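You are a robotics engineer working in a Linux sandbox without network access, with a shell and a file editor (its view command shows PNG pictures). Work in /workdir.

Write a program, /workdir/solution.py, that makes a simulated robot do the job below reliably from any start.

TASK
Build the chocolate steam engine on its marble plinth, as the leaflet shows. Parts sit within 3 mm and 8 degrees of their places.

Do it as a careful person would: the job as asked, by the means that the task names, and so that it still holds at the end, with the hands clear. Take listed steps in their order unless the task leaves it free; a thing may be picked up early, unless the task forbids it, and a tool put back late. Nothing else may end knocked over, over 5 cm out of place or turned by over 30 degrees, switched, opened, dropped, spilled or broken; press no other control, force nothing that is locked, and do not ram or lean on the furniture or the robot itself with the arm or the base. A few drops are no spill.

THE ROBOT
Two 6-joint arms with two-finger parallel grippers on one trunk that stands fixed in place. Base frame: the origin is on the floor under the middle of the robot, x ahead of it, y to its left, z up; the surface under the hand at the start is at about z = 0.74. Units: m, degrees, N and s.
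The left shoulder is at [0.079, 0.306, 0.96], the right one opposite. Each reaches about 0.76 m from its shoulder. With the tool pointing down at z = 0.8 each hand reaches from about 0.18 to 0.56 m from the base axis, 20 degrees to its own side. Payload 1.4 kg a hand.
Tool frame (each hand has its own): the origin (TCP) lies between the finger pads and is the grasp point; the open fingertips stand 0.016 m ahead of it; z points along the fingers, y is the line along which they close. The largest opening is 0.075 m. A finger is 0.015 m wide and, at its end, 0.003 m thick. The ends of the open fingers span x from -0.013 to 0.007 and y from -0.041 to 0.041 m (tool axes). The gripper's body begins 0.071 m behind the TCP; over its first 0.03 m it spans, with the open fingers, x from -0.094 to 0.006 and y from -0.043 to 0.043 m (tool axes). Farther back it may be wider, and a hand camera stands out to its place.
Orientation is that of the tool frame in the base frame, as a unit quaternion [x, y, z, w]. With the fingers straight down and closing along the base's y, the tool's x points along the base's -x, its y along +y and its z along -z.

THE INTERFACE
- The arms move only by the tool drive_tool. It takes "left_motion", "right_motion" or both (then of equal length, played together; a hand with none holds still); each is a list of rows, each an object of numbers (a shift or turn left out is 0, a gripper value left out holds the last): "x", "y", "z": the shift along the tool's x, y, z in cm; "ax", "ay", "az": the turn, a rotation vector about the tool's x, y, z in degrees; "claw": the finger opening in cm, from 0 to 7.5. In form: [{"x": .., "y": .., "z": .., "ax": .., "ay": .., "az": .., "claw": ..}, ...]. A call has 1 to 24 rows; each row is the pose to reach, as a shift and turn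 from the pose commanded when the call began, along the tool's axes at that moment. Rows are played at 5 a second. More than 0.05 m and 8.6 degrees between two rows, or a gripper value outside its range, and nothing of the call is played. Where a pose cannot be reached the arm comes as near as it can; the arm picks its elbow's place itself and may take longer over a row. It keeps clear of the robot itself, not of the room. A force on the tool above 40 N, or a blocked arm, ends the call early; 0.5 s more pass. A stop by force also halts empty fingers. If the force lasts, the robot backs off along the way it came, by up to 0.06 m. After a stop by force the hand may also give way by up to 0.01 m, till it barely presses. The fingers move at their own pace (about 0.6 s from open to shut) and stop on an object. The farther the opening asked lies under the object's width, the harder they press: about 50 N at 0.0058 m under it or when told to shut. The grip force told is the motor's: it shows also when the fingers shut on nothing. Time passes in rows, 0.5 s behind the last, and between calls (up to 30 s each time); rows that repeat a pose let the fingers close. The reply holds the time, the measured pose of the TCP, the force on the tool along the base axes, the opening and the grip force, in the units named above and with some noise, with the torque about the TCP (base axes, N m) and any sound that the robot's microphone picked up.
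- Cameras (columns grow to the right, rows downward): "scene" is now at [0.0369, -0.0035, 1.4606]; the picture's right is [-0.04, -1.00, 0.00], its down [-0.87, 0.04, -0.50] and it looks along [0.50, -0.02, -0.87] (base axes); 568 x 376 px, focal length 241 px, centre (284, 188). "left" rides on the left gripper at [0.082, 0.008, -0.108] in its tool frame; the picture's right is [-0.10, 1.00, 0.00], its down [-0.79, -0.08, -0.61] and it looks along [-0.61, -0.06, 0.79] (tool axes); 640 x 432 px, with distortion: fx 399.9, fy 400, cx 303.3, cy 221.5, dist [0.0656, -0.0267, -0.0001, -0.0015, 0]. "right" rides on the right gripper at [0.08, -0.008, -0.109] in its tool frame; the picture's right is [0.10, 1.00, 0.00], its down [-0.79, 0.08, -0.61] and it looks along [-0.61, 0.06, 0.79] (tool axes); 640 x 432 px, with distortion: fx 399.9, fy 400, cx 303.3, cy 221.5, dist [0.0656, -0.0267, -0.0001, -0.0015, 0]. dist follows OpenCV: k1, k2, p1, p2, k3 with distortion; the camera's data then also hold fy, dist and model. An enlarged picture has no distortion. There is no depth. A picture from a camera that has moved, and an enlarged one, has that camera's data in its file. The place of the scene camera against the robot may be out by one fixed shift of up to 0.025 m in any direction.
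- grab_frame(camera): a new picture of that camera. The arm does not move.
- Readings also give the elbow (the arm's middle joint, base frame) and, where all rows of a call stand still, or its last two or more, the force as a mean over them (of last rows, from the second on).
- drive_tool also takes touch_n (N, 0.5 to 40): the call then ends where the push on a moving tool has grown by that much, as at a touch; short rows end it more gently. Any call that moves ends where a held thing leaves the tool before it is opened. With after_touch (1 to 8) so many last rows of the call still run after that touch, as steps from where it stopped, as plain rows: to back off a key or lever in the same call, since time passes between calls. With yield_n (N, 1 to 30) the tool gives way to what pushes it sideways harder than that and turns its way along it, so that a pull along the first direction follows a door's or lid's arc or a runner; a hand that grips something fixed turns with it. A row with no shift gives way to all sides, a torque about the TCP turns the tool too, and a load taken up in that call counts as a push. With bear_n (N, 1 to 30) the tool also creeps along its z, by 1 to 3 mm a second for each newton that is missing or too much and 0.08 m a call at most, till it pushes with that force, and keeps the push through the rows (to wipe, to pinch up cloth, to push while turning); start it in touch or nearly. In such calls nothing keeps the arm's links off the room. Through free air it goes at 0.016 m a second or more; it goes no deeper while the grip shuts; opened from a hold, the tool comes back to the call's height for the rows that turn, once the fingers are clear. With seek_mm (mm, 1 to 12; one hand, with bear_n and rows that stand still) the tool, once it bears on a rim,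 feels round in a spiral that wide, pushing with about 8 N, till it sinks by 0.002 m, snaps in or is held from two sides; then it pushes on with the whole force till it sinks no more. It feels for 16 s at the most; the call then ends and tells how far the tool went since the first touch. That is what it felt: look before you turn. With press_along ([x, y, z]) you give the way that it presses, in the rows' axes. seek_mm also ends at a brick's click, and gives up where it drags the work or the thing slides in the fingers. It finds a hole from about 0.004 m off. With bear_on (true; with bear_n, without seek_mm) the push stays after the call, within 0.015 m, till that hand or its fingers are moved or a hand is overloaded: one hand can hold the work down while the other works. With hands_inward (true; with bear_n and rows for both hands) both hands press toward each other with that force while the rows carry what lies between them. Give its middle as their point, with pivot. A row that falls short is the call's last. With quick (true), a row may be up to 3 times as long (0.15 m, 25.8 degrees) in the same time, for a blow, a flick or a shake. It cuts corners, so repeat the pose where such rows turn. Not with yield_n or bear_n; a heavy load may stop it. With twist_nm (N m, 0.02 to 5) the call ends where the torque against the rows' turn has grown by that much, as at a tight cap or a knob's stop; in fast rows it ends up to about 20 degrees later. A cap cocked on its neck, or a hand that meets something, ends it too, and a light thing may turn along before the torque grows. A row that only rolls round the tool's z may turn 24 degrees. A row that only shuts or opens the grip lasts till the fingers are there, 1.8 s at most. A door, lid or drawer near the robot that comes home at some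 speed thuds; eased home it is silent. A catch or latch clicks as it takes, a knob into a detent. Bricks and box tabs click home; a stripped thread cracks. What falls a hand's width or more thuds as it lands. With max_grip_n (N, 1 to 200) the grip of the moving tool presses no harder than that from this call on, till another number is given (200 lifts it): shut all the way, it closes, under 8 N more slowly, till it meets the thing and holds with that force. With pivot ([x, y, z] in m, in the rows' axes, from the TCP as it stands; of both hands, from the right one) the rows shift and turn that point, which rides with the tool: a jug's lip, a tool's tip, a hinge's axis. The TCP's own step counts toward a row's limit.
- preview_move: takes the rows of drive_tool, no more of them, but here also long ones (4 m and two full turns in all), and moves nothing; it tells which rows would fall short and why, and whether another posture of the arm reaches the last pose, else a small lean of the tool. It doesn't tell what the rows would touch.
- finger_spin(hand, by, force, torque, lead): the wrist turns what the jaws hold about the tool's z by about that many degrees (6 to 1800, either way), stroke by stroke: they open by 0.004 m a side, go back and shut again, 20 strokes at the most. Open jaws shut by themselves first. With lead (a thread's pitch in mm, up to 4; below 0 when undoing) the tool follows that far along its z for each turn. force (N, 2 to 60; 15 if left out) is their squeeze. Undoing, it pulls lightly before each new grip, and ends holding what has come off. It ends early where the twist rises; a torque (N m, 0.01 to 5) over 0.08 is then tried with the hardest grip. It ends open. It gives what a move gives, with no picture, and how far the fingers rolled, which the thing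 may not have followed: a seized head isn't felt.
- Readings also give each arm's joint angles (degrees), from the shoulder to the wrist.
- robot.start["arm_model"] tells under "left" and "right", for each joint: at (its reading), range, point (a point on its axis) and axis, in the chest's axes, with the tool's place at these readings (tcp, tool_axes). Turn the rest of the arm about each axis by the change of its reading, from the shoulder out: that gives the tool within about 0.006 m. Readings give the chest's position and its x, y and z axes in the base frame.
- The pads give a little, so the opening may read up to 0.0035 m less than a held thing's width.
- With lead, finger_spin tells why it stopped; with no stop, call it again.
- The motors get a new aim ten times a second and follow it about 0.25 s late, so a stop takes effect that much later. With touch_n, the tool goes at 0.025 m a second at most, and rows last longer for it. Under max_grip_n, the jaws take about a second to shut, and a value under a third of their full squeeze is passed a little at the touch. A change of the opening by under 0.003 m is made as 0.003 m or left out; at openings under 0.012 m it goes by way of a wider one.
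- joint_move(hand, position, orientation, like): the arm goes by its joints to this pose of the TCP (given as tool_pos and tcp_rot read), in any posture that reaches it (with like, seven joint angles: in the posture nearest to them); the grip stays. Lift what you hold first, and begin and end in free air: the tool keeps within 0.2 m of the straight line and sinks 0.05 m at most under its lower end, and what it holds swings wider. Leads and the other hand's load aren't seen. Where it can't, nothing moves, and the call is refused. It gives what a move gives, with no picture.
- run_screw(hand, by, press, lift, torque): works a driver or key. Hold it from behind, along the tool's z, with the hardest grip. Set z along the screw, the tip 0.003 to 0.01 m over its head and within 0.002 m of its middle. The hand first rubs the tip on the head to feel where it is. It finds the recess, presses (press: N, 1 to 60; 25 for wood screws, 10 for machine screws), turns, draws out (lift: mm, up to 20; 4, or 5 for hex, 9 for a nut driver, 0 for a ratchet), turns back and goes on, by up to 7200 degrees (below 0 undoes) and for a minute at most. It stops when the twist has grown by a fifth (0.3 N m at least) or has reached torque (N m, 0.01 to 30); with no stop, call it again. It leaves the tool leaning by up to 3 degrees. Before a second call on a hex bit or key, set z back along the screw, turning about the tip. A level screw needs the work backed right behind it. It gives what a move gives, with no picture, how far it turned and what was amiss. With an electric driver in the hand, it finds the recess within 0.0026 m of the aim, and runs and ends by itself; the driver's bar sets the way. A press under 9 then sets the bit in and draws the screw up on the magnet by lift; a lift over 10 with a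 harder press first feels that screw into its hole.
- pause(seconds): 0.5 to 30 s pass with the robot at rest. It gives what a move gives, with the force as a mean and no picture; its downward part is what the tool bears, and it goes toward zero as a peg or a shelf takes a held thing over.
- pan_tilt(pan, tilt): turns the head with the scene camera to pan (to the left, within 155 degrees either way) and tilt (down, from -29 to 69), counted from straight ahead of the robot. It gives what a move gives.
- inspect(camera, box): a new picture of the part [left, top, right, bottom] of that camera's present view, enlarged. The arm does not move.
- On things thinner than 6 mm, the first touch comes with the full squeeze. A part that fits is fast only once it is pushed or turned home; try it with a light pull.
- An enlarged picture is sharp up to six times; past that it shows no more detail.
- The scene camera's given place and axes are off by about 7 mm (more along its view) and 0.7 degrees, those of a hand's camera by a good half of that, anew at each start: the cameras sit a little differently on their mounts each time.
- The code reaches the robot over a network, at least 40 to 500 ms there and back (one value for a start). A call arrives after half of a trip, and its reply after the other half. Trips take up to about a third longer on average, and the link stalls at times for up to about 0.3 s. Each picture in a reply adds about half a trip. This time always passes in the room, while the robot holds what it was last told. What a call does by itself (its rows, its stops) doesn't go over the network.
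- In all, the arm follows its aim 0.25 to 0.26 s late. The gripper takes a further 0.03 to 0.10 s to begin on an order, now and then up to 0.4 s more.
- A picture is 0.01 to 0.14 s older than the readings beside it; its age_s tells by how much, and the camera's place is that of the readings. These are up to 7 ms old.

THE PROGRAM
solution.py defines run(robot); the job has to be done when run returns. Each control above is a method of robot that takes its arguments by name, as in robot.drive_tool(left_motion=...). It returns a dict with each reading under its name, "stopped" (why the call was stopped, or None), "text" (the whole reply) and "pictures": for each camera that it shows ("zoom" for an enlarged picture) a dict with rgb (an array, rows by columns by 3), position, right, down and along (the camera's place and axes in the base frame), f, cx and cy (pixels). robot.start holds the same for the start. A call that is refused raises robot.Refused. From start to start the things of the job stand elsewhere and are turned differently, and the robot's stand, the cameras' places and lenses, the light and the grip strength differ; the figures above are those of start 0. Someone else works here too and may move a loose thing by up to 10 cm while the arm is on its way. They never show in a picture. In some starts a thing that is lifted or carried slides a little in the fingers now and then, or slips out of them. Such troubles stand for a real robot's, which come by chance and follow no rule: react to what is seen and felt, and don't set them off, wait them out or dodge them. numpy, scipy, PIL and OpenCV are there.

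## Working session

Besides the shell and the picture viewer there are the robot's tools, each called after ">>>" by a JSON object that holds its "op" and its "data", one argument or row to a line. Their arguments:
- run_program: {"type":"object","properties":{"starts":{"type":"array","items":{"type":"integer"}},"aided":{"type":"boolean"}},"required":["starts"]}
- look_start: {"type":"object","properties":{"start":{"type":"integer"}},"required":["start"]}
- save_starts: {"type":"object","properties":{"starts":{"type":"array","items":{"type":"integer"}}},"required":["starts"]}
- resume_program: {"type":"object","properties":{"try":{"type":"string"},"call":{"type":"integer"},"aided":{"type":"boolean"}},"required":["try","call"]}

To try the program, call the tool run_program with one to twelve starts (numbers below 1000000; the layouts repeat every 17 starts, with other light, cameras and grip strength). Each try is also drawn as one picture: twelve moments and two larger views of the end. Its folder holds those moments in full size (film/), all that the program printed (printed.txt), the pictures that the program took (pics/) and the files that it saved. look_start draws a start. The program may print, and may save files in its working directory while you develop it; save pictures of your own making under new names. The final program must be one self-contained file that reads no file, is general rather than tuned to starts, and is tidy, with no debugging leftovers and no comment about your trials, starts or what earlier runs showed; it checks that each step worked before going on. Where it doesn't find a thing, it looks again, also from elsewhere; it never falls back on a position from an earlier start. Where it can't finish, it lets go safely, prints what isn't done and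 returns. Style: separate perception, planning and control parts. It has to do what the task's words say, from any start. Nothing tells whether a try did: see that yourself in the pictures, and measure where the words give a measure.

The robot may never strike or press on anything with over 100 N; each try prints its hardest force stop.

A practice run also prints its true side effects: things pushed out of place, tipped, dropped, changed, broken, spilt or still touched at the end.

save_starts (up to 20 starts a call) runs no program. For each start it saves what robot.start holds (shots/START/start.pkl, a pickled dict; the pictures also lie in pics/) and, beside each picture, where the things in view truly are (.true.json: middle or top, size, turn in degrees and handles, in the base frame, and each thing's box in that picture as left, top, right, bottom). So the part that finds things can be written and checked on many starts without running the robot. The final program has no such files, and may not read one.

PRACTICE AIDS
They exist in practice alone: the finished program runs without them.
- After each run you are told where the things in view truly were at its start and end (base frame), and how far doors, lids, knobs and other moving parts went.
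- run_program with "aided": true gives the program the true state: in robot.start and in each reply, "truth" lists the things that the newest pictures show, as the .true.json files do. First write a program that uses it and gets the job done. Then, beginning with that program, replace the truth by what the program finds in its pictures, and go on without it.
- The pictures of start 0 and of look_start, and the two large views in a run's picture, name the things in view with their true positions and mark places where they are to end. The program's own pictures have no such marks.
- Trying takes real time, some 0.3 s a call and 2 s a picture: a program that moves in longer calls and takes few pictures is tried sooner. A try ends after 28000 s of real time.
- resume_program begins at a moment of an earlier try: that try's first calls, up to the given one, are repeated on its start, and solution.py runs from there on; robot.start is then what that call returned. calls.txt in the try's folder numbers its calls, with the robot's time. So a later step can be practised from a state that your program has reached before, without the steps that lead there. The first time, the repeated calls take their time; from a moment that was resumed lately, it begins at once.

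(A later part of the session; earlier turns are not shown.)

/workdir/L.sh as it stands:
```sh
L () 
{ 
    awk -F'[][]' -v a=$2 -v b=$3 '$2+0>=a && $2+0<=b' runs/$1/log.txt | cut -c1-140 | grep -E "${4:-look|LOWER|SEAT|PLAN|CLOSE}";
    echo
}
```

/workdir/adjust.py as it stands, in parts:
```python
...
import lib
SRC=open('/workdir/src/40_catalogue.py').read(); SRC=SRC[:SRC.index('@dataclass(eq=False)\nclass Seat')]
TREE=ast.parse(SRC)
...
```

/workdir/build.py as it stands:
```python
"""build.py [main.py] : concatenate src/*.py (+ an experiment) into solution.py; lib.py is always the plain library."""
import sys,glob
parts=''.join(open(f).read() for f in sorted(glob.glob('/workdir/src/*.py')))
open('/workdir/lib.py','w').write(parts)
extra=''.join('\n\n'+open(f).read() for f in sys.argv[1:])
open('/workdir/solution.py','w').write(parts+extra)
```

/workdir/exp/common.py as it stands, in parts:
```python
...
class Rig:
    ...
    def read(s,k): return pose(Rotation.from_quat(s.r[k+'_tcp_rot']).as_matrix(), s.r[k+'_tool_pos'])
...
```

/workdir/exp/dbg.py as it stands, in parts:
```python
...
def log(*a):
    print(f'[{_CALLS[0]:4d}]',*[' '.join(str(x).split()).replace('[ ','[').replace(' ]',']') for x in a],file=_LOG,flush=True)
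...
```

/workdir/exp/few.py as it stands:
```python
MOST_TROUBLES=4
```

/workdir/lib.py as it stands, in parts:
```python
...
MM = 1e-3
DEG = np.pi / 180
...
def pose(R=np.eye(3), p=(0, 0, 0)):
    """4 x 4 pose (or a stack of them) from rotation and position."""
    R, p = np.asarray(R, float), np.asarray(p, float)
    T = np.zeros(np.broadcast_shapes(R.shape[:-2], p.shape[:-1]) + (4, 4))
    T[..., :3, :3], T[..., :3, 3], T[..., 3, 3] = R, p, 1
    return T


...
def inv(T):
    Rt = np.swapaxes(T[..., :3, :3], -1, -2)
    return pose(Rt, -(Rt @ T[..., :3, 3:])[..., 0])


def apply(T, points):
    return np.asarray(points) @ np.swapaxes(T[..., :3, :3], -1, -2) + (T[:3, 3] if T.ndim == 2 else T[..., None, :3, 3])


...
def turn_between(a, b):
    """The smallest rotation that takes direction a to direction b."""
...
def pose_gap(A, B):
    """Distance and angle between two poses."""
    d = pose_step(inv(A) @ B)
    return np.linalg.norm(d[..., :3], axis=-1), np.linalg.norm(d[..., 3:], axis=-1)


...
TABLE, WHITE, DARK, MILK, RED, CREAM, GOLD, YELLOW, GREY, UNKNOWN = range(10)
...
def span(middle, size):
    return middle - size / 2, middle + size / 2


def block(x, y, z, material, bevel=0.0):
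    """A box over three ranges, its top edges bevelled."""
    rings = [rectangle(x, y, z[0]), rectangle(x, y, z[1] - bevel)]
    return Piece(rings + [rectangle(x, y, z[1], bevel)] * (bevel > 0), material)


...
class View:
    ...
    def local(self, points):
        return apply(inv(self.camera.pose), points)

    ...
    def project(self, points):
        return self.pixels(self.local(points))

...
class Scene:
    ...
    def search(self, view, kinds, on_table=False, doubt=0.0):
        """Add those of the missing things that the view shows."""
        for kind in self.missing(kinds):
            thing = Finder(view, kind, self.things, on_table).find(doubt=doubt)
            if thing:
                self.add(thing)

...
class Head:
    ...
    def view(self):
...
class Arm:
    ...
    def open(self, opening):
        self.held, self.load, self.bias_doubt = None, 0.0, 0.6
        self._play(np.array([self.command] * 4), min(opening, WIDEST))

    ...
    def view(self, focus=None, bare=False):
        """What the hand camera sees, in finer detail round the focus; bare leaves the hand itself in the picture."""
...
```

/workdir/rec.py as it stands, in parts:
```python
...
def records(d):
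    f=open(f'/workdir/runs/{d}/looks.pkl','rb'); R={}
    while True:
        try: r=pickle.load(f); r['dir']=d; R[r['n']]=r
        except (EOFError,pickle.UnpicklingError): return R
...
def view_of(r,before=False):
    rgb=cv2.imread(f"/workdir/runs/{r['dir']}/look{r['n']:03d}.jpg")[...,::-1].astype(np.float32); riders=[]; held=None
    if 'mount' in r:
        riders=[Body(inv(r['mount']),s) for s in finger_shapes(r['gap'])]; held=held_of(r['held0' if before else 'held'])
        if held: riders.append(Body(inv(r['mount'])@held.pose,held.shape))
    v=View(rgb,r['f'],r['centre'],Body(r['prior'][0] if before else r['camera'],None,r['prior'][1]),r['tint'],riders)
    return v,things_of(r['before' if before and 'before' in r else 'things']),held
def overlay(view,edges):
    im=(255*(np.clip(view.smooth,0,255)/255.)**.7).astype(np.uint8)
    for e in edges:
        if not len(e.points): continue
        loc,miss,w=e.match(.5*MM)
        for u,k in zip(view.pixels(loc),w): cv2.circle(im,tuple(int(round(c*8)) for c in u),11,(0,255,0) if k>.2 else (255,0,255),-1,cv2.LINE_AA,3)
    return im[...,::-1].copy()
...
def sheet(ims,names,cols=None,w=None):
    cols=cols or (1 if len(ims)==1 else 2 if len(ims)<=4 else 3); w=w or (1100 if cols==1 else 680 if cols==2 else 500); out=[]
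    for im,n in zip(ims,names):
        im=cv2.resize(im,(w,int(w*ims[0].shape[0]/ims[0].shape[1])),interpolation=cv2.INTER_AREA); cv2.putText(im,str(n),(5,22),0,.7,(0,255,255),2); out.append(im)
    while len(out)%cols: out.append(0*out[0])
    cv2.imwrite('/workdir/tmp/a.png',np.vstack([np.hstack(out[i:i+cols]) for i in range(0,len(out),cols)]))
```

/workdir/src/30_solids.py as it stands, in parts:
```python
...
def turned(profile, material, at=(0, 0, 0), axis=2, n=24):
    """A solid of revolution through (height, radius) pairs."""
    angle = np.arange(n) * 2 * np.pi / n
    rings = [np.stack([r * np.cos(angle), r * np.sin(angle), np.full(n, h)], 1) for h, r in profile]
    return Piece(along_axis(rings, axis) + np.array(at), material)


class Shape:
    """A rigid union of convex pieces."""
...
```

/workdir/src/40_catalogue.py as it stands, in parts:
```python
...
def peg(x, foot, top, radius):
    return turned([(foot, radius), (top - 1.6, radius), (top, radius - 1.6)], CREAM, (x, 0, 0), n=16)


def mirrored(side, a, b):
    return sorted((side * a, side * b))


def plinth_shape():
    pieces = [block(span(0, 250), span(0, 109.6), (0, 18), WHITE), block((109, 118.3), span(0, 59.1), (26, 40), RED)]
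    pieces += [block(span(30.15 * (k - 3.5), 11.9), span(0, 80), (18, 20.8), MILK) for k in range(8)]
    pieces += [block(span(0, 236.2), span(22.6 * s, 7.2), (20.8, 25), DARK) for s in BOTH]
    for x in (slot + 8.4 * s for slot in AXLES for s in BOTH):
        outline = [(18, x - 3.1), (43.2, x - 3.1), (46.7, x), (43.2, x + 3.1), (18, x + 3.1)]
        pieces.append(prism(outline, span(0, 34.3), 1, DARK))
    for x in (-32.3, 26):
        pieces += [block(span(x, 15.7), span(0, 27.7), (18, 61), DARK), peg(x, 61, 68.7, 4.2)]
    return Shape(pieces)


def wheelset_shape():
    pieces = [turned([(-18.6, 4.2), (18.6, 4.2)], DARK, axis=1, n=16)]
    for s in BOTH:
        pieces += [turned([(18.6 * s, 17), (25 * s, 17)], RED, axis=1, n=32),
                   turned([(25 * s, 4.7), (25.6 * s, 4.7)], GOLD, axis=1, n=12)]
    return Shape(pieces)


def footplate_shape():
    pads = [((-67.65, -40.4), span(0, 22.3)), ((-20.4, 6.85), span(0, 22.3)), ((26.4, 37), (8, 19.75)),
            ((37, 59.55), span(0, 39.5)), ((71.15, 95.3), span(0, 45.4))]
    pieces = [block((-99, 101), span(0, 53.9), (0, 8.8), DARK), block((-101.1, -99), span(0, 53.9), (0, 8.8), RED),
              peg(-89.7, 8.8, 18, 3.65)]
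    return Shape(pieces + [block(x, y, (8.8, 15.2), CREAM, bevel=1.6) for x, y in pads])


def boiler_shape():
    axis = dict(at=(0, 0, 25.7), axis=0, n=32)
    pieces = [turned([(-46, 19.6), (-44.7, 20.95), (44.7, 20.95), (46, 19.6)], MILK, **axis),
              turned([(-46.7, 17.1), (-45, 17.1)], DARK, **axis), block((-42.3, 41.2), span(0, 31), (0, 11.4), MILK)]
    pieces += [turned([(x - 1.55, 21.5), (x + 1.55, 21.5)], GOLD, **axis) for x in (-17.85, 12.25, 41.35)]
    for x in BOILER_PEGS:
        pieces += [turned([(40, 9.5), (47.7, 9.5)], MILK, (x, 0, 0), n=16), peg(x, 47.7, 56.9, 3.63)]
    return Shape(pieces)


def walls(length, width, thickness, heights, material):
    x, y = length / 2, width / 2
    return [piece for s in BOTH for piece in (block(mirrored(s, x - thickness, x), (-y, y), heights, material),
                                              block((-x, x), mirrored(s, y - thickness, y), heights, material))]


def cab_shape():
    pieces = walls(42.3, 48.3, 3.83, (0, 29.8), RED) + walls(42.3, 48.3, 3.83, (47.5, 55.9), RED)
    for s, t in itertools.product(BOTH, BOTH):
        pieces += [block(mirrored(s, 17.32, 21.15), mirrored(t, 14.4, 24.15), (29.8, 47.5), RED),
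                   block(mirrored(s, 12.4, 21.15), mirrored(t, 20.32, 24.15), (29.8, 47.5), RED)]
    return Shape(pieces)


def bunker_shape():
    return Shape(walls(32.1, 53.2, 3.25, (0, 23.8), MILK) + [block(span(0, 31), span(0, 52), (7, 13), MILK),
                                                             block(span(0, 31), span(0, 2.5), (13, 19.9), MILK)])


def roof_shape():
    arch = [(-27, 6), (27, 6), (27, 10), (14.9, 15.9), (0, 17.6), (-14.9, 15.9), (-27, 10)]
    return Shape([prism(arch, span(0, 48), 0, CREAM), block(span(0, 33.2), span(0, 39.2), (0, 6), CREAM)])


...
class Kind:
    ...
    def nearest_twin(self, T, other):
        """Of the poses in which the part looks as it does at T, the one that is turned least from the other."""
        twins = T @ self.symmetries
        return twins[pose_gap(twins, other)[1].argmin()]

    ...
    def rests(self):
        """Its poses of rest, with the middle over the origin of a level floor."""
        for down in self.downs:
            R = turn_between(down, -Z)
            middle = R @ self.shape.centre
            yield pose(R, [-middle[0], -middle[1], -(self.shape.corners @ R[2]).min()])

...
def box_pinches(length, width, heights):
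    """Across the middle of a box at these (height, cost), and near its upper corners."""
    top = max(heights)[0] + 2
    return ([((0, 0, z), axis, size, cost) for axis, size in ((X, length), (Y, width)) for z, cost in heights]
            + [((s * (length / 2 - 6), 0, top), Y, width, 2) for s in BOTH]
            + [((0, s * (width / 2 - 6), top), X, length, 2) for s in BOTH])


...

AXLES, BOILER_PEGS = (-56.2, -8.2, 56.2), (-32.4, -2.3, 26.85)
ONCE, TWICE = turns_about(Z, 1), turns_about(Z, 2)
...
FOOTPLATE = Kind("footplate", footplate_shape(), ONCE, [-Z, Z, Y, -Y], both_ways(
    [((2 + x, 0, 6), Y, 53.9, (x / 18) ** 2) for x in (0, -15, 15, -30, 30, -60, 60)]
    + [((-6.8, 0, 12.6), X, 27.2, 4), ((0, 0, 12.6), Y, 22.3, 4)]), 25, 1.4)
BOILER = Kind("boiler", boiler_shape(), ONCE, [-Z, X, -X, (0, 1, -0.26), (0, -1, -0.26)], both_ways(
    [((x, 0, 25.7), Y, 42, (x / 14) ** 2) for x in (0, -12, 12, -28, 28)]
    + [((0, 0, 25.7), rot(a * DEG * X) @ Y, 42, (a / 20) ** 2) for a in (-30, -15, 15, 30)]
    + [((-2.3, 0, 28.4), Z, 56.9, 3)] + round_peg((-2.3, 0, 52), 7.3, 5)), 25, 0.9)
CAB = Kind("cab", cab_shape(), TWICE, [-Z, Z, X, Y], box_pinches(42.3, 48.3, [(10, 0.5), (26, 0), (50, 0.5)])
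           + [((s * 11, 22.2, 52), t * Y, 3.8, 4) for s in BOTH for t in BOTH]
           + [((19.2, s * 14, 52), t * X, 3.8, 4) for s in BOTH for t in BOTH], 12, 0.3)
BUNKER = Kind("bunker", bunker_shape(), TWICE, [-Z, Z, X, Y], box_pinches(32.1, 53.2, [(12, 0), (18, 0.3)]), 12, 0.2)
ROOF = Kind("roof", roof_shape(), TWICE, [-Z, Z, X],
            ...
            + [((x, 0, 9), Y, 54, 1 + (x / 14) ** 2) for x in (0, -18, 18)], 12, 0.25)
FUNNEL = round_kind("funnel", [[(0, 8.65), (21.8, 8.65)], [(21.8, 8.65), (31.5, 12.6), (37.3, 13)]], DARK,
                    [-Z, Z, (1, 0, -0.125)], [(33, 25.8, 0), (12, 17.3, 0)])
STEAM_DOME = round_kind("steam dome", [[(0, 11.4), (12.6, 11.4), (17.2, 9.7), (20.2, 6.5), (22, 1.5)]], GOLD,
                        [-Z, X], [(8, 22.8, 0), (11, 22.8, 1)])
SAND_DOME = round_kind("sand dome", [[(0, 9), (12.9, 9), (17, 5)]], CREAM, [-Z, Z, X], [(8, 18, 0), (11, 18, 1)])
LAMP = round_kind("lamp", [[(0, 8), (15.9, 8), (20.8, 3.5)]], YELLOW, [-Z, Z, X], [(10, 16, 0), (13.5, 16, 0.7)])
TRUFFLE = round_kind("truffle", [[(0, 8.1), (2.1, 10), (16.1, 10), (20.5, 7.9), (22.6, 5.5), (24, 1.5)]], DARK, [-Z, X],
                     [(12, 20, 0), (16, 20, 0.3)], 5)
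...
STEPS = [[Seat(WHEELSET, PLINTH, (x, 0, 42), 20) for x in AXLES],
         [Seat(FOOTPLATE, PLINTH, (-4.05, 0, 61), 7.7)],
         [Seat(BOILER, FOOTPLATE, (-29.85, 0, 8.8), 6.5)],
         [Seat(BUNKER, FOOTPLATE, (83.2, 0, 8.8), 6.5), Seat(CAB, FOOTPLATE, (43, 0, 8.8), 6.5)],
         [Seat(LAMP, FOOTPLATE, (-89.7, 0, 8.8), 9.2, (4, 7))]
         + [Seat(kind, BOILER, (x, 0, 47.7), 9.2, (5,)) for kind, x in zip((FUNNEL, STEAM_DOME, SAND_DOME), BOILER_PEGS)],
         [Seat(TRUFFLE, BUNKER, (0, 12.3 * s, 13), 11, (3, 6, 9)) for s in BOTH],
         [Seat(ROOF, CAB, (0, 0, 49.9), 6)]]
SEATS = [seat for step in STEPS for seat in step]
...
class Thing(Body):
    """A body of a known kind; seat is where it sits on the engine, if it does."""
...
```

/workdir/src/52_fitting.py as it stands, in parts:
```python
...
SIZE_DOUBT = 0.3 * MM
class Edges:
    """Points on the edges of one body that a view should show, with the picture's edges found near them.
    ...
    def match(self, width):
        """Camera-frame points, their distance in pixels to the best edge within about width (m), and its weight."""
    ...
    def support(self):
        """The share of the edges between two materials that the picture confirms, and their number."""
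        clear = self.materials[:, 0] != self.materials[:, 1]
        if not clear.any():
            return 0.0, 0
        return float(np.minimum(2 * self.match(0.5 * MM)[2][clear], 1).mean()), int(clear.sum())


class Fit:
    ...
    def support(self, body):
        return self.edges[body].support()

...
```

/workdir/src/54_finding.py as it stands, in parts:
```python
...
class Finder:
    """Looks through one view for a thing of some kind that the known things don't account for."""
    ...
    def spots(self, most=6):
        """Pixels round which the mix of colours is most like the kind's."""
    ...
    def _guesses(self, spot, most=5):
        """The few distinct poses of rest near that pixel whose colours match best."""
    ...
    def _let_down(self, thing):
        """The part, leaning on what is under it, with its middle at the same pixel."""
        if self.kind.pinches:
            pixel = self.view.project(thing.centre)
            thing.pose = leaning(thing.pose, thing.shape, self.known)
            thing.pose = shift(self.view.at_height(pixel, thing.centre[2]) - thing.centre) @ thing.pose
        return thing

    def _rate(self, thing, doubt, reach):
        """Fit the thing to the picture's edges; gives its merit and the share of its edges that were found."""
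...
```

```bash
cd /workdir; python3 - <<'E'
p='src/40_catalogue.py'; s=open(p).read()
def R(a,b,n=1):
    global s
    assert s.count(a)>=1,a
    s=s.replace(a,b)
R("span(0, 109.6), (0, 18), WHITE), block((109, 118.3), span(0, 59.1)","span(0, 109.8), (0, 17.8), WHITE), block((108.8, 118.1), span(0, 59.3)")
R("span(30.15 * (k - 3.5), 11.9), span(0, 80), (18, 20.8)","span(30.17 * (k - 3.5), 11.4), span(0, 80), (17.8, 20.8)")
R("span(22.6 * s, 7.2), (20.8, 25)","span(22.6 * s, 7.4), (20.8, 24.9)")
R("[(18, x - 3.1), (43.2, x - 3.1), (46.7, x), (43.2, x + 3.1), (18, x + 3.1)]","[(17.8, x - 3.15), (43.2, x - 3.15), (46.9, x), (43.2, x + 3.15), (17.8, x + 3.15)]")
R("span(0, 34.3), 1","span(0, 34.5), 1")
R("span(0, 27.7), (18, 61), DARK), peg(x, 61, 68.7, 4.2)","span(0, 27.7), (17.8, 61), DARK), peg(x, 61, 69, 4.3)")
R("[(-18.6, 4.2), (18.6, 4.2)]","[(-18.8, 4.3), (18.8, 4.3)]")
R("[(18.6 * s, 17), (25 * s, 17)]","[(18.8 * s, 17), (25.2 * s, 17)]")
R("[(25 * s, 4.7), (25.6 * s, 4.7)]","[(25.2 * s, 4.9), (25.6 * s, 4.9)]")
R("""((-67.65, -40.4), span(0, 22.3)), ((-20.4, 6.85), span(0, 22.3)), ((26.4, 37), (8, 19.75)),
            ((37, 59.55), span(0, 39.5)), ((71.15, 95.3), span(0, 45.4))]""","""((-67.7, -40.5), span(0, 22.3)), ((-20.4, 6.8), span(0, 22.3)), ((26.4, 37), (8, 19.65)),
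            ((37, 59.4), span(0, 39.3)), ((71, 95.1), span(0, 45.3))]""")
R("""block((-99, 101), span(0, 53.9), (0, 8.8), DARK), block((-101.1, -99), span(0, 53.9), (0, 8.8), RED),
              peg(-89.7, 8.8, 18, 3.65)]""","""block((-98.8, 101), span(0, 54), (0, 8.9), DARK), block((-101.1, -98.8), span(0, 54), (0, 8.9), RED),
              peg(-89.6, 8.9, 18, 3.7)]""")
R("(8.8, 15.2), CREAM, bevel=1.6","(8.9, 15.1), CREAM, bevel=1.5")
R("at=(0, 0, 25.7)","at=(0, 0, 26.3)")
R("[(-46, 19.6), (-44.7, 20.95), (44.7, 20.95), (46, 19.6)]","[(-46, 19.7), (-44.8, 20.95), (44.8, 20.95), (46, 19.7)]")
R("[(-46.7, 17.1), (-45, 17.1)]","[(-46.9, 16.9), (-45, 16.9)]")
R("span(0, 31), (0, 11.4)","span(0, 30.8), (0, 11.5)")
R("[(x - 1.55, 21.5), (x + 1.55, 21.5)], GOLD, **axis) for x in (-17.85, 12.25, 41.35)","[(x - 1.55, 21.25), (x + 1.55, 21.25)], GOLD, **axis) for x in (-18, 12.2, 41.3)")
R("[(40, 9.5), (47.7, 9.5)], MILK, (x, 0, 0), n=16), peg(x, 47.7, 56.9, 3.63)","[(40, 9.5), (48, 9.5)], MILK, (x, 0, 0), n=16), peg(x, 48, 57, 3.7)")
R("walls(42.3, 48.3, 3.83, (0, 29.8), RED) + walls(42.3, 48.3, 3.83, (47.5, 55.9), RED)","walls(42.2, 48.2, 3.75, (0, 29.9), RED) + walls(42.2, 48.2, 3.75, (47.3, 56), RED)")
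R("mirrored(s, 17.32, 21.15), mirrored(t, 14.4, 24.15), (29.8, 47.5)","mirrored(s, 17.35, 21.1), mirrored(t, 14.4, 24.1), (29.9, 47.3)")
R("mirrored(s, 12.4, 21.15), mirrored(t, 20.32, 24.15), (29.8, 47.5)","mirrored(s, 12.4, 21.1), mirrored(t, 20.35, 24.1), (29.9, 47.3)")
R("walls(32.1, 53.2, 3.25, (0, 23.8), MILK)","walls(32.1, 53.1, 3.25, (0, 24), MILK)")
R("span(0, 2.5), (13, 19.9)","span(0, 2.4), (13, 19.4)")
R("[(-27, 6), (27, 6), (27, 10), (14.9, 15.9), (0, 17.6), (-14.9, 15.9), (-27, 10)]","[(-27, 5.8), (27, 5.8), (27, 11), (15.3, 15.8), (0, 17.9), (-15.3, 15.8), (-27, 11)]")
R("span(0, 33.2), span(0, 39.2), (0, 6)","span(0, 33), span(0, 38.8), (0, 5.8)")
R("(-56.2, -8.2, 56.2), (-32.4, -2.3, 26.85)","(-56.2, -8.1, 56.2), (-32.5, -2.35, 26.85)")
R("(x, 0, 25.7), Y, 42","(x, 0, 26.3), Y, 42"); R("(0, 0, 25.7), rot","(0, 0, 26.3), rot")
R("Y, 53.9, (x / 18)","Y, 54, (x / 18)")
R("box_pinches(42.3, 48.3","box_pinches(42.2, 48.2"); R("box_pinches(32.1, 53.2","box_pinches(32.1, 53.1")
R("[[(0, 8.65), (21.8, 8.65)], [(21.8, 8.65), (31.5, 12.6), (37.3, 13)]]","[[(0, 8.9), (22, 8.9)], [(22, 8.9), (31.5, 12.65), (37.1, 13.05)]]"); R("(12, 17.3, 0)","(12, 17.8, 0)")
R("[[(0, 11.4), (12.6, 11.4), (17.2, 9.7), (20.2, 6.5), (22, 1.5)]]","[[(0, 11.5), (12.75, 11.5), (18.1, 9.5), (20.65, 6.3), (22, 1.8)]]"); R("(8, 22.8, 0), (11, 22.8, 1)","(8, 23, 0), (11, 23, 1)")
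R("[[(0, 9), (12.9, 9), (17, 5)]]","[[(0, 9), (13.1, 9), (17, 5.1)]]")
R("[[(0, 8), (15.9, 8), (20.8, 3.5)]]","[[(0, 8), (15.8, 8), (21, 4.05)]]")
R("[[(0, 8.1), (2.1, 10), (16.1, 10), (20.5, 7.9), (22.6, 5.5), (24, 1.5)]]","[[(0, 8.3), (2, 9.9), (15.5, 9.9), (21, 7.6), (22.7, 5.5), (24, 2.4)]]")
R("(-4.05, 0, 61), 7.7","(-4.1, 0, 61), 8"); R("(-29.85, 0, 8.8)","(-29.85, 0, 8.9)"); R("(83.2, 0, 8.8)","(83.1, 0, 8.9)"); R("(43, 0, 8.8)","(43, 0, 8.9)")
R("(-89.7, 0, 8.8), 9.2","(-89.6, 0, 8.9), 9.1"); R("(x, 0, 47.7), 9.2","(x, 0, 48), 9"); R("(0, 0, 49.9), 6","(0, 0, 50.2), 6")
open(p,'w').write(s)
E
python3 build.py exp/dbg.py exp/few.py; python3 - <<'E'
import re,glob,numpy as np
for d in sorted(glob.glob('/workdir/runs/01[46]_*')):
    k=None
    for l in open(d+'/log.txt'):
        m=re.search(r'PLAN (\D+?) \(',l)
        if m: k=m[1]
        if 'CLOSE' in l: first=True
        m=re.search(r'(look\d+).*held ([\d.]+)/(\d+) \[(.*)\]',l)
        if m:
            v=np.array(m[4].split(),float)
            if np.abs(v[:3]).max()>2.5 or np.abs(v[3:]).max()>5: print(d[-11:],k,m[1],'first' if first else '',m[2],m[3],v)
            first=False
E
```

```text
/014_start1 wheelset look27 first 0.87 465 [-2.2  0.4 -4.6 -0.2  5.5 -0. ]
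/014_start1 boiler look43 first 0.78 330 [-0.6 -1.7 -0.5 -7.1  0.2  1.2]
/014_start1 boiler look59 first 0.84 271 [-2.  -0.1 -4.   0.4 -0.4 -0.3]
/014_start1 funnel look100  0.82 269 [ 0.4 -0.   1.6  0.5  7.8  0. ]
/014_start1 funnel look101  0.81 225 [-0.4  0.1 -1.2 -0.1 -7.2  0.1]
/014_start1 truffle look132 first 0.90 96 [-0.4 -0.2 -4.3  0.3 -1.7 -0.1]
014_start14 wheelset look13  0.84 386 [ 0.5 -0.1 -0.1  1.3 -5.2  1.1]
014_start14 wheelset look33 first 0.94 483 [-1.8  0.3 -0.   0.1  9.5 -0.2]
014_start14 sand dome look113 first 0.95 82 [-1.4  0.1 -0.1  0.5  7.5 -0.5]
014_start14 sand dome look117  0.83 39 [ 0.4 -0.1 -0.2 -0.2 -5.2  0.2]
014_start14 truffle look150  0.75 111 [-2.3  0.9 -0.3 -0.4 12.7 -0.3]
014_start14 truffle look151  0.92 103 [  1.8  -0.7   0.7   1.  -11.   -0. ]
014_start14 truffle look153  0.86 112 [ 1.4 -0.1  0.7  1.4 -6.1 -0.1]
014_start14 roof look162 first 0.81 259 [ 1.1  1.4  1.   5.8  3.6 -3.2]
014_start14 roof look164  0.88 262 [ 1.5 -0.1  0.2  0.7 -9.  -0.6]
014_start14 roof look167  0.89 259 [ 1.4 -0.1  0.3 -0.2 -8.9 -1.5]
/014_start2 wheelset look30 first 0.92 477 [ 1.   0.3  1.3  0.  -8.  -0.5]
/014_start2 bunker look64  0.72 171 [ 4.3  0.9  2.4  6.2 -6.8 -9.8]
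/014_start2 lamp look81 first 0.81 76 [ -1.   -0.4   3.1  -1.8 -14.7  -0.6]
/016_start0 wheelset look13 first 0.87 453 [-2.  -0.2 -0.9  0.3 12.6  0.5]
/016_start0 wheelset look14  0.93 338 [ 0.   0.1  4.2 -0.4 -0.6 -0.5]
/016_start0 wheelset look23 first 0.96 485 [ 3.4  0.2  4.9 -0.  -5.2 -0.5]
/016_start0 wheelset look24  0.89 387 [-0.5 -0.1 -0.2  0.8  6.1  0.3]
/016_start0 wheelset look26  0.86 285 [ 1.1 -0.1 -0.7  0.5 -8.1  0.3]
/016_start0 lamp look83 first 1.00 92 [ 1.2 -0.1  0.   0.3 -8.  -0.7]
/016_start0 lamp look85  0.84 96 [-1.3 -0.   0.5 -0.   9.7  0.6]
/016_start0 lamp look86  0.95 91 [ 1.1 -0.  -0.1  0.  -9.4 -0.2]
/016_start0 lamp look89  0.88 98 [-0.8 -0.   0.6  0.   7.5  0.5]
016_start11 wheelset look11 first 0.95 443 [ 1.4 -0.   4.4 -0.1  6.2 -0. ]
016_start11 wheelset look12  0.95 339 [ 1.1  0.1  0.4  0.9 -5.5  0.6]
016_start11 wheelset look27 first 0.94 461 [  2.2   0.2   1.3  -0.3 -15.4  -0.1]
016_start11 wheelset look28  0.91 343 [-0.9 -0.   0.5  0.7  6.5 -0.1]
016_start11 wheelset look29  0.86 300 [ 0.7  0.  -0.5 -0.5 -6.1  0.2]
016_start12 wheelset look21 first 0.87 474 [ 0.8  0.2 -0.2 -1.3 -7.3 -0.5]
016_start12 wheelset look22  0.88 358 [-0.4 -0.   3.9  0.6  3.9  0.3]
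016_start12 wheelset look29 first 0.92 471 [ 1.8  0.3  1.1 -0.3 -8.8 -0. ]
016_start12 wheelset look30  0.91 349 [-0.8 -0.1  0.3  0.5  6.3  0.2]
016_start12 bunker look54 first 0.88 209 [-1.4  0.  -3.1 -0.4  0.5 -0.1]
016_start12 lamp look82 first 0.87 85 [ 0.1 -0.   3.6  0.4  1.2 -0. ]
016_start12 sand dome look120 first 0.60 93 [ 0.3  0.3  6.7 -1.2  0.2 -0.1]
016_start12 sand dome look121  0.78 82 [ 0.3 -0.5 -3.2 -0.2  3.2 -0.2]
016_start12 sand dome look123  0.71 91 [ 1.7 -0.3  2.3 -1.1 -8.8 -0.3]
016_start12 truffle look155 first 0.91 89 [-0.2 -0.   3.6 -1.3  0.8 -0.5]
016_start13 wheelset look19 first 0.92 464 [ 1.2  0.   2.7 -2.2 -7.9 -0.9]
016_start13 wheelset look20  0.85 402 [-0.9 -0.2  0.8  1.3  5.4  0.5]
016_start13 boiler look43 first 0.80 250 [-1.5 -0.1 -6.2 -0.2 -0.4 -0.4]
016_start13 bunker look51 first 0.89 210 [-3.1 -0.2 -3.8 -0.  -0.5 -0.7]
016_start13 lamp look73  0.76 40 [-0.8  0.   0.6  0.2  6.7  0.1]
/016_start3 wheelset look29  0.85 328 [ 0.7 -0.  -0.1 -0.5 -6.4  0. ]
/016_start3 wheelset look35 first 0.92 464 [-1.2  0.2  0.6  0.2  9.6 -0.2]
/016_start3 steam dome look110 first 0.97 145 [-1.1 -0.2  0.2  0.1  7.6 -0.3]
/016_start3 steam dome look113  1.00 48 [-1.   0.  -0.1 -0.2  5.1  0.1]
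/016_start6 wheelset look11 first 0.90 473 [-1.5  0.2 -1.7 -0.3  8.8 -0.3]
/016_start6 wheelset look20 first 0.88 464 [-1.8 -0.1  0.4  1.6 13.4  1.2]
/016_start6 wheelset look29 first 0.89 466 [-1.4  0.2 -0.1  0.2  9.2 -0.4]
/016_start6 wheelset look30  0.88 429 [  1.3   0.    0.1  -0.1 -10.9  -0.1]
/016_start6 wheelset look32  0.85 428 [-0.7 -0.   0.5  0.3  6.  -0.4]
/016_start6 lamp look74  0.83 83 [-1.6  0.2  4.3  0.6  3.7  0. ]
/016_start6 lamp look75  0.69 42 [-1.  -0.   3.4  0.5  5.3  0.1]
/016_start6 steam dome look100  0.74 107 [-1.6 -0.   0.6  0.2  6.8  0.8]
/016_start6 steam dome look101  0.87 107 [ 1.3  0.  -0.5 -0.  -5.4 -0.1]
/016_start6 steam dome look102  0.75 100 [-5.2  1.5  1.9 -0.5 -1.   0.3]
/016_start6 steam dome look108 first 0.94 105 [-0.9 -0.1 -3.8 -0.3 -1.4  0.2]
/016_start6 steam dome look109  0.93 95 [ 1.   0.1 -0.2  0.7 -6.2 -0.2]
/016_start6 truffle look126 first 0.88 134 [-3.2  0.3 -0.6  0.4 12.  -1.4]
/016_start6 truffle look142  0.88 82 [-2.1 -0.2 -0.1  0.3  8.7  0.4]
/016_start6 truffle look150  0.94 78 [-2.3  0.1 -0.1  0.8 10.2  0.4]
/016_start6 truffle look151  0.90 120 [ 1.6 -0.2  0.5 -1.4 -8.5 -0.5]
/016_start6 truffle look154  1.00 46 [-3.4  0.1  0.   0.5 16.2 -0.4]
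/016_start6 truffle look155  0.96 53 [-1.5 -0.   0.2  0.1  5.9  0. ]
/016_start6 truffle look156  0.91 43 [-0.6  0.   0.2  0.1  6.1 -0. ]
/016_start9 wheelset look14  0.80 288 [-0.8  0.   0.3 -0.4  6.7 -0.2]
/016_start9 wheelset look19 first 0.95 475 [-1.3  0.3  1.5 -0.4 13.5 -0.2]
/016_start9 wheelset look20  0.85 368 [ 1.4  0.  -0.4  0.3 -8.6  0.1]
/016_start9 wheelset look36 first 0.85 478 [ 0.9  0.4  0.3 -0.3 -8.5 -0.2]
/016_start9 wheelset look37  0.83 362 [-0.6 -0.1  0.3  0.1  5.4  0.2]
/016_start9 wheelset look38  0.78 318 [ 0.8  0.  -0.3 -0.  -6.4 -0.2]
/016_start9 boiler look52 first 0.77 257 [ 0.6  0.1 -3.1  0.5  0.   0.3]
/016_start9 lamp look77 first 0.83 79 [-1.9  0.1  4.7 -0.6 10.2 -0.2]
```

```bash
cd /workdir; cat > ed.py <<'E'
class Ed:
    def __init__(s,p): s.p='/workdir/src/'+p; s.t=open(s.p).read()
    def __call__(s,a,b):
        assert s.t.count(a)==1,(s.t.count(a),a); s.t=s.t.replace(a,b); return s
    def between(s,a,b,new):
        """replace from the start of a up to the start of b"""
        assert s.t.count(a)==1,(s.t.count(a),a); i=s.t.index(a); j=s.t.index(b,i+1) if b else len(s.t); s.t=s.t[:i]+new+s.t[j:]; return s
    def __enter__(s): return s
    def __exit__(s,e,*a):
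        if e is None: open(s.p,'w').write(s.t)
E
python3 - <<'E'
exec(open('/workdir/ed.py').read())
with Ed('30_solids.py') as R:
    R('''    """A rigid union of convex pieces."""

    def __init__(self, pieces):
        self.pieces = pieces
''','''    """A rigid union of convex pieces; a round one has a spin axis through its origin."""

    def __init__(self, pieces, spin_axis=None):
        self.pieces, self.spin_axis = pieces, spin_axis
''')
    R("< np.cos(50 * DEG)","< np.cos(40 * DEG)")
with Ed('40_catalogue.py') as R:
    R('''axis=1, n=12)]
    return Shape(pieces)''','''axis=1, n=12)]
    return Shape(pieces, Y)''')
    R("Shape([turned(profile, material) for profile in profiles])","Shape([turned(profile, material) for profile in profiles], Z)")
    R.between("    def nearest_twin(","    def rests(",'''    def nearest_twin(self, T, other):
        """Of the poses in which the part looks as it does at T, the one that is turned least from the other."""
        twins, axis = T @ self.symmetries, self.shape.spin_axis
        twin = twins[pose_gap(twins, other)[1].argmin()]
        if axis is None:
            return twin
        return pose(turn_between(other[:3, :3] @ axis, twin[:3, :3] @ axis) @ other[:3, :3], twin[:3, 3])

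    def misfit(self, T, goal):
        """How far the part's middle at T is from where it is at the goal, and how far it is visibly turned."""
        offset = apply(T, self.shape.centre) - apply(goal, self.shape.centre)
        return offset, pose_gap(self.nearest_twin(T, goal), goal)[1]

''')
with Ed('52_fitting.py') as R:
    R("SIZE_DOUBT = 0.3 * MM","SIZE_DOUBT = 0.2 * MM")
    R("swell is the share by which the body looks larger than its model.","swell holds the shares by which the body looks larger than its model along its three axes.")
    R('''                                   np.sum(on_body * (self.points - self.body.shape.centre), 1)])
        return np.split(columns * np.sqrt(weight / (0.8 ** 2 + (width * self.per_metre) ** 2))[:, None], [1, 7, 13], 1)
''','''                                   on_body * (self.points - self.body.shape.centre)])
        weight = weight / (1 + (width * self.per_metre) ** 2)
        if width > 1.5 * MM:
            weight = weight * np.where(self.clear, 1, 0.3)
        return np.split(columns * np.sqrt(weight)[:, None], [1, 7, 13], 1)
''')
    R('''        self.per_metre = view.f / local[keep, 2]
''','''        self.clear = self.materials[:, 0] != self.materials[:, 1]
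        self.per_metre = view.f / local[keep, 2]
''')
    R("np.where(self.materials[:, :1] == self.materials[:, 1:], crease, np.clip(2 * change, 0, 1))","np.where(self.clear[:, None], np.clip(2 * change, 0, 1), crease)")
    R('''        clear = self.materials[:, 0] != self.materials[:, 1]
        if not clear.any():
            return 0.0, 0
        return float(np.minimum(2 * self.match(0.5 * MM)[2][clear], 1).mean()), int(clear.sum())
''','''        if not self.clear.any():
            return 0.0, 0
        return float(np.minimum(2 * self.match(0.5 * MM)[2][self.clear], 1).mean()), int(self.clear.sum())
''')
    R('''        self.priors = {b: (b.pose, np.linalg.inv(b.spread)) for b in free}
''','''        self.priors = {b: (b.pose, np.linalg.inv(b.spread) + spin_lock(b.shape)) for b in free}
''')
    R('''        self.swells = np.zeros(len(measured))
        self.firmness = np.array([body.shape.radius / SIZE_DOUBT for body in measured]) ** 2
''','''        self.swells = np.zeros((len(measured), 3))
        self.firmness = np.ravel([(body.shape.high - body.shape.centre) / SIZE_DOUBT for body in measured]) ** 2
''')
    R('''        H, g = np.diag(np.r_[np.zeros(poses), self.firmness]), np.r_[np.zeros(poses), self.firmness * self.swells]
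''','''        H = np.diag(np.r_[np.zeros(poses), self.firmness])
        g = np.r_[np.zeros(poses), self.firmness * self.swells.ravel()]
''')
    R('''        for k, edges in enumerate(self.edges.values(), poses):''','''        for k, edges in enumerate(self.edges.values()):''')
    R('''                for slot, columns in zip((self.slots.get(edges.view.camera), self.slots.get(edges.body), [k]), blocks):
''','''                swell = slice(poses + 3 * k, poses + 3 * k + 3)
                for slot, columns in zip((self.slots.get(edges.view.camera), self.slots.get(edges.body), swell), blocks):
''')
    R("self.swells += steps[poses:]","self.swells += steps[poses:].reshape(-1, 3)")
    R('''class Fit:''','''def spin_lock(shape):
    """Information that keeps a fit from turning a round shape about its own axis."""
    axis = np.r_[0, 0, 0, shape.spin_axis] if shape and shape.spin_axis is not None else np.zeros(6)
    return np.outer(axis, axis) / (0.01 * DEG) ** 2


class Fit:''')
with Ed('54_finding.py') as R:
    R.between("    def find(self",None,'''    def candidates(self, spots=None, doubt=0.0, rival=None):
        """The things, with their merits, that the picture bears out well enough.

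        doubt is that of the camera's height; a rival is what is believed to be there, and has the benefit of the doubt.
        """
        reach = max(0.12 * self.kind.shape.radius, 4 * MM)
        things = [self._let_down(thing) for spot in spots or self.spots() for thing in self._guesses(spot)]
        rated = [(*self._rate(thing, doubt, reach), thing) for thing in things]
        if rival:
            twin = Thing(rival.pose, rival.shape, kind=rival.kind)
            merit, share = self._rate(twin, doubt, 2 * MM)
            rated.append((0.97 * merit, share, twin))
        found = {thing: merit for merit, share, thing in rated if merit > 0 and share > self.kind.enough_support}
        return {thing: merit * (1.1 if rival and alike(thing, rival) else 1) for thing, merit in found.items()}

    def find(self, **options):
        """The thing that the picture bears out best, or None."""
        found = self.candidates(**options)
        return max(found, key=found.get, default=None)


def alike(thing, other):
    """Whether two guesses at a thing's pose are nearly the same."""
    offset, angle = thing.kind.misfit(thing.pose, other.pose)
    return np.linalg.norm(offset) < 0.6 * thing.shape.radius and angle < 25 * DEG
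''')
    R("upright = rest[2, 2] > 0.9 and len(self.kind.symmetries) > 2","upright = rest[2, 2] > 0.9 and self.kind.shape.spin_axis is not None")
    R("pose_gap(other.pose @ self.kind.symmetries, thing.pose)[1].min() > 35 * DEG","self.kind.misfit(other.pose, thing.pose)[1] > 35 * DEG")
E
grep -n "spin_axis" src/*.py | grep -v "shape.spin_axis"; python3 build.py exp/dbg.py exp/few.py
cat > tmp/t.py <<'E'
from rec import *
import re
def tstr(T): return f'{np.degrees(np.arccos(T[2,2])):.0f}/{np.degrees(np.arctan2(T[1,2],T[0,2])):.0f}'
for d,ns,name in [('016_start6',[88,89,90,93,94,95,105],'steam dome'),('016_start12',[116,117,118,119,126,127,128],'sand dome')]:
    RR=records(d)
    for n in ns:
        v,T,_=view_of(RR[n]); t=next(t for t in T if t.kind.name==name); t0=time.time()
        F=Finder(v,t.kind,[x for x in T if x is not t]); C=F.candidates([v.project(t.centre)])
        print(d,n,f'{time.time()-t0:.1f}s',' | '.join(f'{m*1e6:.0f} {tstr(c.pose)} s{Edges(v,c,T+[c],2*MM).support()[0]:.2f}' for c,m in sorted(C.items(),key=lambda x:-x[1])))
E
python3 -c "exec(open('tmp/t.py').read())"
```

```text
src/30_solids.py:70:    def __init__(self, pieces, spin_axis=None):
src/30_solids.py:71:        self.pieces, self.spin_axis = pieces, spin_axis
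016_start6 88 0.2s 538 0/71 s1.00 | 396 96/155 s1.00 | 385 91/-24 s0.85 | 150 89/-119 s0.63 | 145 91/71 s0.63
016_start6 89 0.2s 528 0/118 s1.00 | 381 90/-20 s0.91 | 364 96/159 s0.99 | 163 90/75 s0.73
016_start6 90 0.2s 501 1/144 s0.00 | 367 84/-25 s0.85 | 301 96/155 s0.99 | 150 94/60 s0.56 | 146 93/-107 s0.56
016_start6 93 0.4s 254 103/16 s0.00 | 237 82/-164 s1.00 | 223 98/124 s0.56 | 128 77/-67 s0.46
016_start6 94 0.2s 244 105/19 s0.83 | 231 82/-161 s0.00 | 225 69/-47 s0.85 | 222 99/127 s0.68
016_start6 95 0.2s 271 106/17 s0.00 | 232 74/-163 s0.77 | 220 71/-47 s0.74 | 128 5/112 s0.30 | 116 102/111 s0.39
016_start6 105 0.2s 469 1/75 s1.00 | 351 87/-136 s0.87 | 314 95/47 s0.78
016_start12 116 0.3s 287 5/-84 s0.88 | 256 90/-94 s0.98 | 244 89/86 s0.93 | 122 88/2 s0.71 | 104 174/72 s0.42
016_start12 117 0.2s 262 90/86 s0.99 | 221 3/-163 s0.53 | 177 92/177 s0.81 | 157 92/-2 s0.62 | 152 178/-24 s0.85
016_start12 118 0.2s 253 90/86 s1.00 | 188 4/180 s0.75 | 181 95/177 s0.82 | 156 89/-4 s0.74 | 131 175/14 s0.83
016_start12 119 0.2s 198 90/86 s0.97 | 162 98/179 s0.84 | 141 6/-145 s0.74 | 127 101/-91 s0.76 | 119 88/-4 s0.64
016_start12 126 0.2s 217 91/4 s1.00 | 190 99/-86 s0.88 | 185 14/-95 s0.86 | 156 90/-176 s0.68 | 135 90/98 s0.44
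016_start12 127 0.2s 260 16/-101 s1.00 | 237 91/4 s1.00 | 180 92/-177 s0.87 | 175 101/-83 s0.87 | 136 91/106 s0.52
016_start12 128 0.2s 60 91/-176 s0.54 | 59 92/5 s0.00
```

```bash
cd /workdir; cat > tmp/t.py <<'E'
from rec import *
def tstr(T): return f'{np.degrees(np.arccos(T[2,2])):.0f}/{np.degrees(np.arctan2(T[1,2],T[0,2])):.0f}'
ims=[];names=[]
for d,ns,name in [('016_start6',[93,95],'steam dome'),('016_start12',[116,127,128],'sand dome')]:
    RR=records(d)
    for n in ns:
        v,T,_=view_of(RR[n]); t=next(t for t in T if t.kind.name==name); T.remove(t)
        F=Finder(v,t.kind,T); C=F.candidates([v.project(t.centre)]); c0=v.project(t.centre).astype(int)
        L=sorted(C.items(),key=lambda x:-x[1])[:4]
        for c,m in (L*4)[:4]:
            e=Edges(v,c,T+[c],2*MM); im=overlay(v,[e]); ims.append(im[max(c0[1]-110,0):c0[1]+110,c0[0]-110:c0[0]+110]); names.append(f'{n} {m*1e6:.0f} {tstr(c.pose)} {e.support()[0]:.2f}')
sheet(ims,names,4,280)
E
python3 -c "exec(open('tmp/t.py').read())"
```

```text
(no output)
```

View /workdir/tmp/a.png

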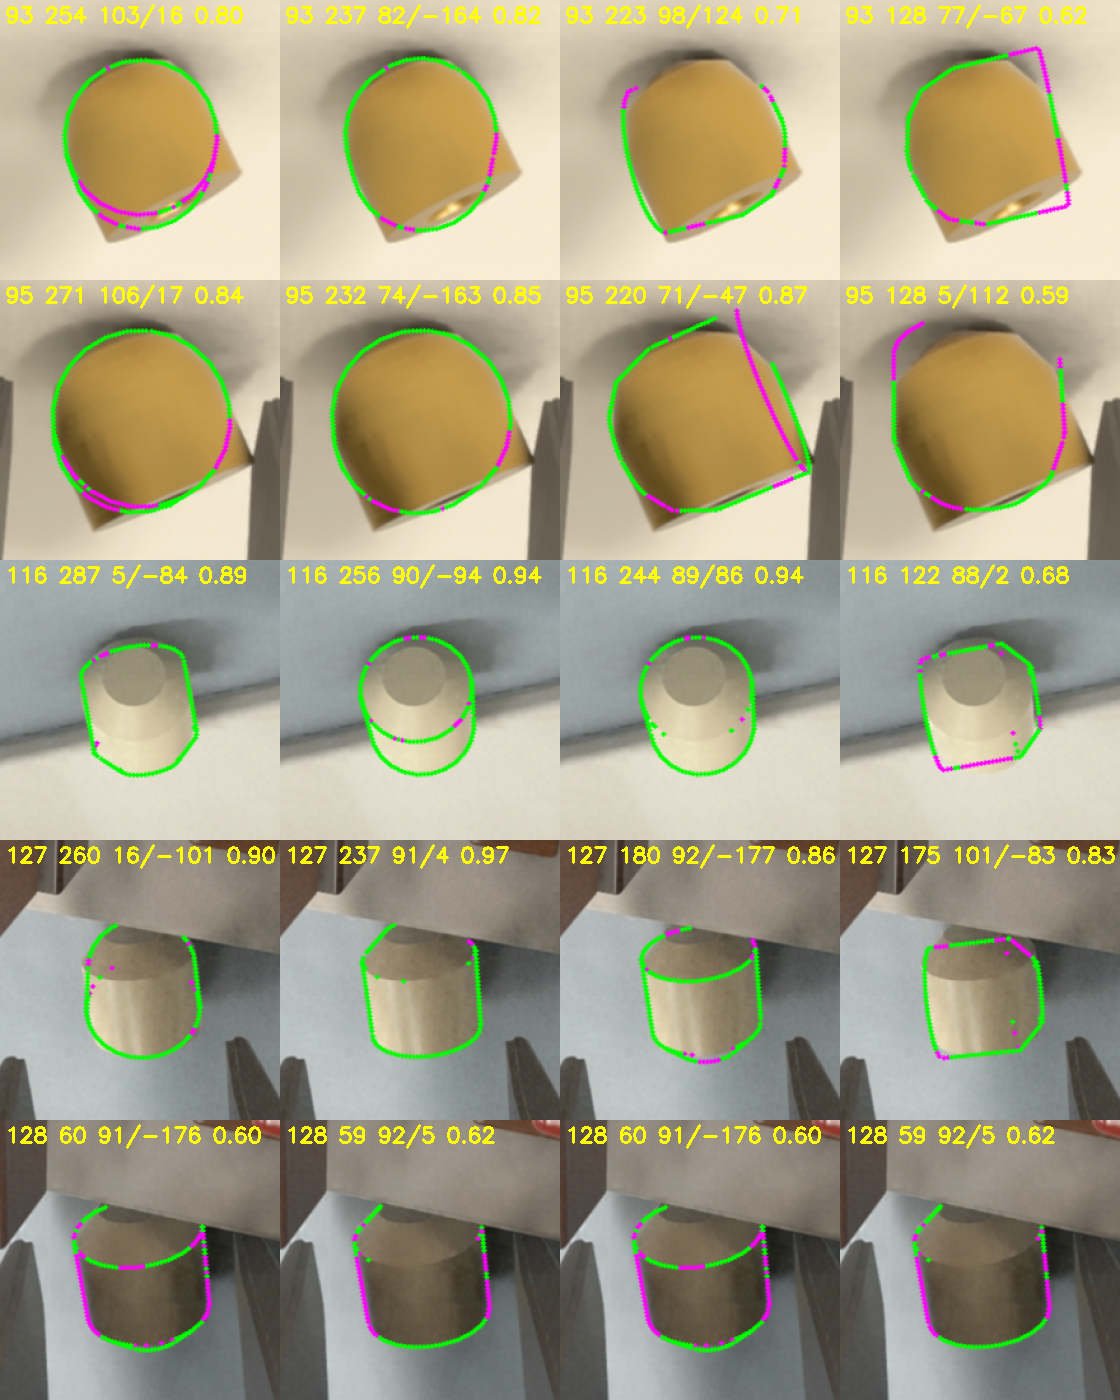

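```bash
cd /workdir; . ./L.sh; L 016_start0 140 162 . ; L 016_start6 925 952 .; sed -n '155,159p' runs/016_start0/calls.txt | cut -c1-330
```

```text
[ 142] line miss [-0.7 1.2 -0.2] 0.2 F=[0. -1. -0.]
[ 145] look27 d=0.8mm 0.1deg sup 0.82 boar:0.42/221 
[ 145] SEATED True wheelset [-1.1 -0.2 0.5] 0.1
[ 145] PLAN wheelset (327,342,757) 1^ yaw158 -> l cost 0.5 w51 seat1 (489,-41,785) 30v yaw81 from (325,343,761) 1v yaw158 0s
[ 146] travel l q=[3 19 125 33 2 22] miss [-0.4 -0.5 -1.8] 0.4
[ 149] look28 d=2.4mm 0.3deg sup 0.82  
[ 149] identified wheelset [0.4 1.5 1.8] 0.5
[ 150] line miss [-0.6 -0.6 -0.2] 0.2 F=[-1. -0. 0.]
[ 153] look29 d=1.3mm 0.0deg sup 0.92  
[ 154] line miss [0.3 -0.5 0.3] 0.4 F=[-0. -0. -1.]
[ 157] look30 d=0.3mm 0.1deg sup 0.89  
[ 158] TROUBLE drive_tool was refused: row 1 steps farther than a row can; nothing moved
[ 159] line miss [-0. 0.2 -0.7] 0.1 F=[-0. -0. -1.]
[ 160] travel l q=[80 -10 112 70 0 0] miss [-0.5 -0. -1.8] 0.6

[ 926] look169 d=1.4mm 0.1deg sup 0.84  held 0.94/48 [-0. 0.2 0.1 -0. -1.2 1.1]
[ 926] LOWERED False [7.4 4.5 23.1] 2.4
[ 927] line miss [1.1 0.4 3.3] 1.0 F=[4. 1. 12.]
[ 928] line miss [-3.7 -3.1 -7.8] 2.1 F=[1. 2. 15.]
[ 931] settle False n=3 to [-4.6 -3.2 -6.9] 2.1
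[ 934] look170 d=1.5mm 0.3deg sup 0.90  held 0.00/0 [0. 0. 0. 0. 0. 0.]
[ 935] line miss [-4.1 -2.9 -8.1] 1.7 F=[-0. 1. 18.]
[ 938] settle False n=3 to [-3.2 -2.6 -7.] 1.7
[ 941] look171 d=1.7mm 0.2deg sup 0.89  held 0.91/17 [0. 0. 0. 0. 0. 0.]
[ 942] line miss [-3.9 -2.8 -8.8] 2.0 F=[1. 2. 18.]
[ 945] settle False n=3 to [-3.8 -2.7 -7.3] 1.8
[ 948] look172 d=1.0mm 0.1deg sup 0.89  held 0.88/16 [0. 0. 0. 0. 0. 0.]
[ 949] STOP stopped in row 5 (right hand): the arm was blocked (hand on something outside); the commanded pose is now the measured one []
[ 949] TROUBLE the right arm was stopped: stopped in row 5 (right hand): the arm was blocked (hand on something outside); the commanded pose
[ 950] TROUBLE drive_tool was refused: row 1 steps farther than a row can; nothing moved
[ 950] CRASH Traceback (most recent call last): File "solution.py", line 1661, in call reply = getattr(self.robot, control)(**arguments) Fil
[ 950] END open ['truffle', 'truffle', 'roof'] cpu 90

155 205.6 s pause
156 205.7 s inspect
157 205.9 s inspect
158 208.1 s drive_tool
159 212.7 s drive_tool
```

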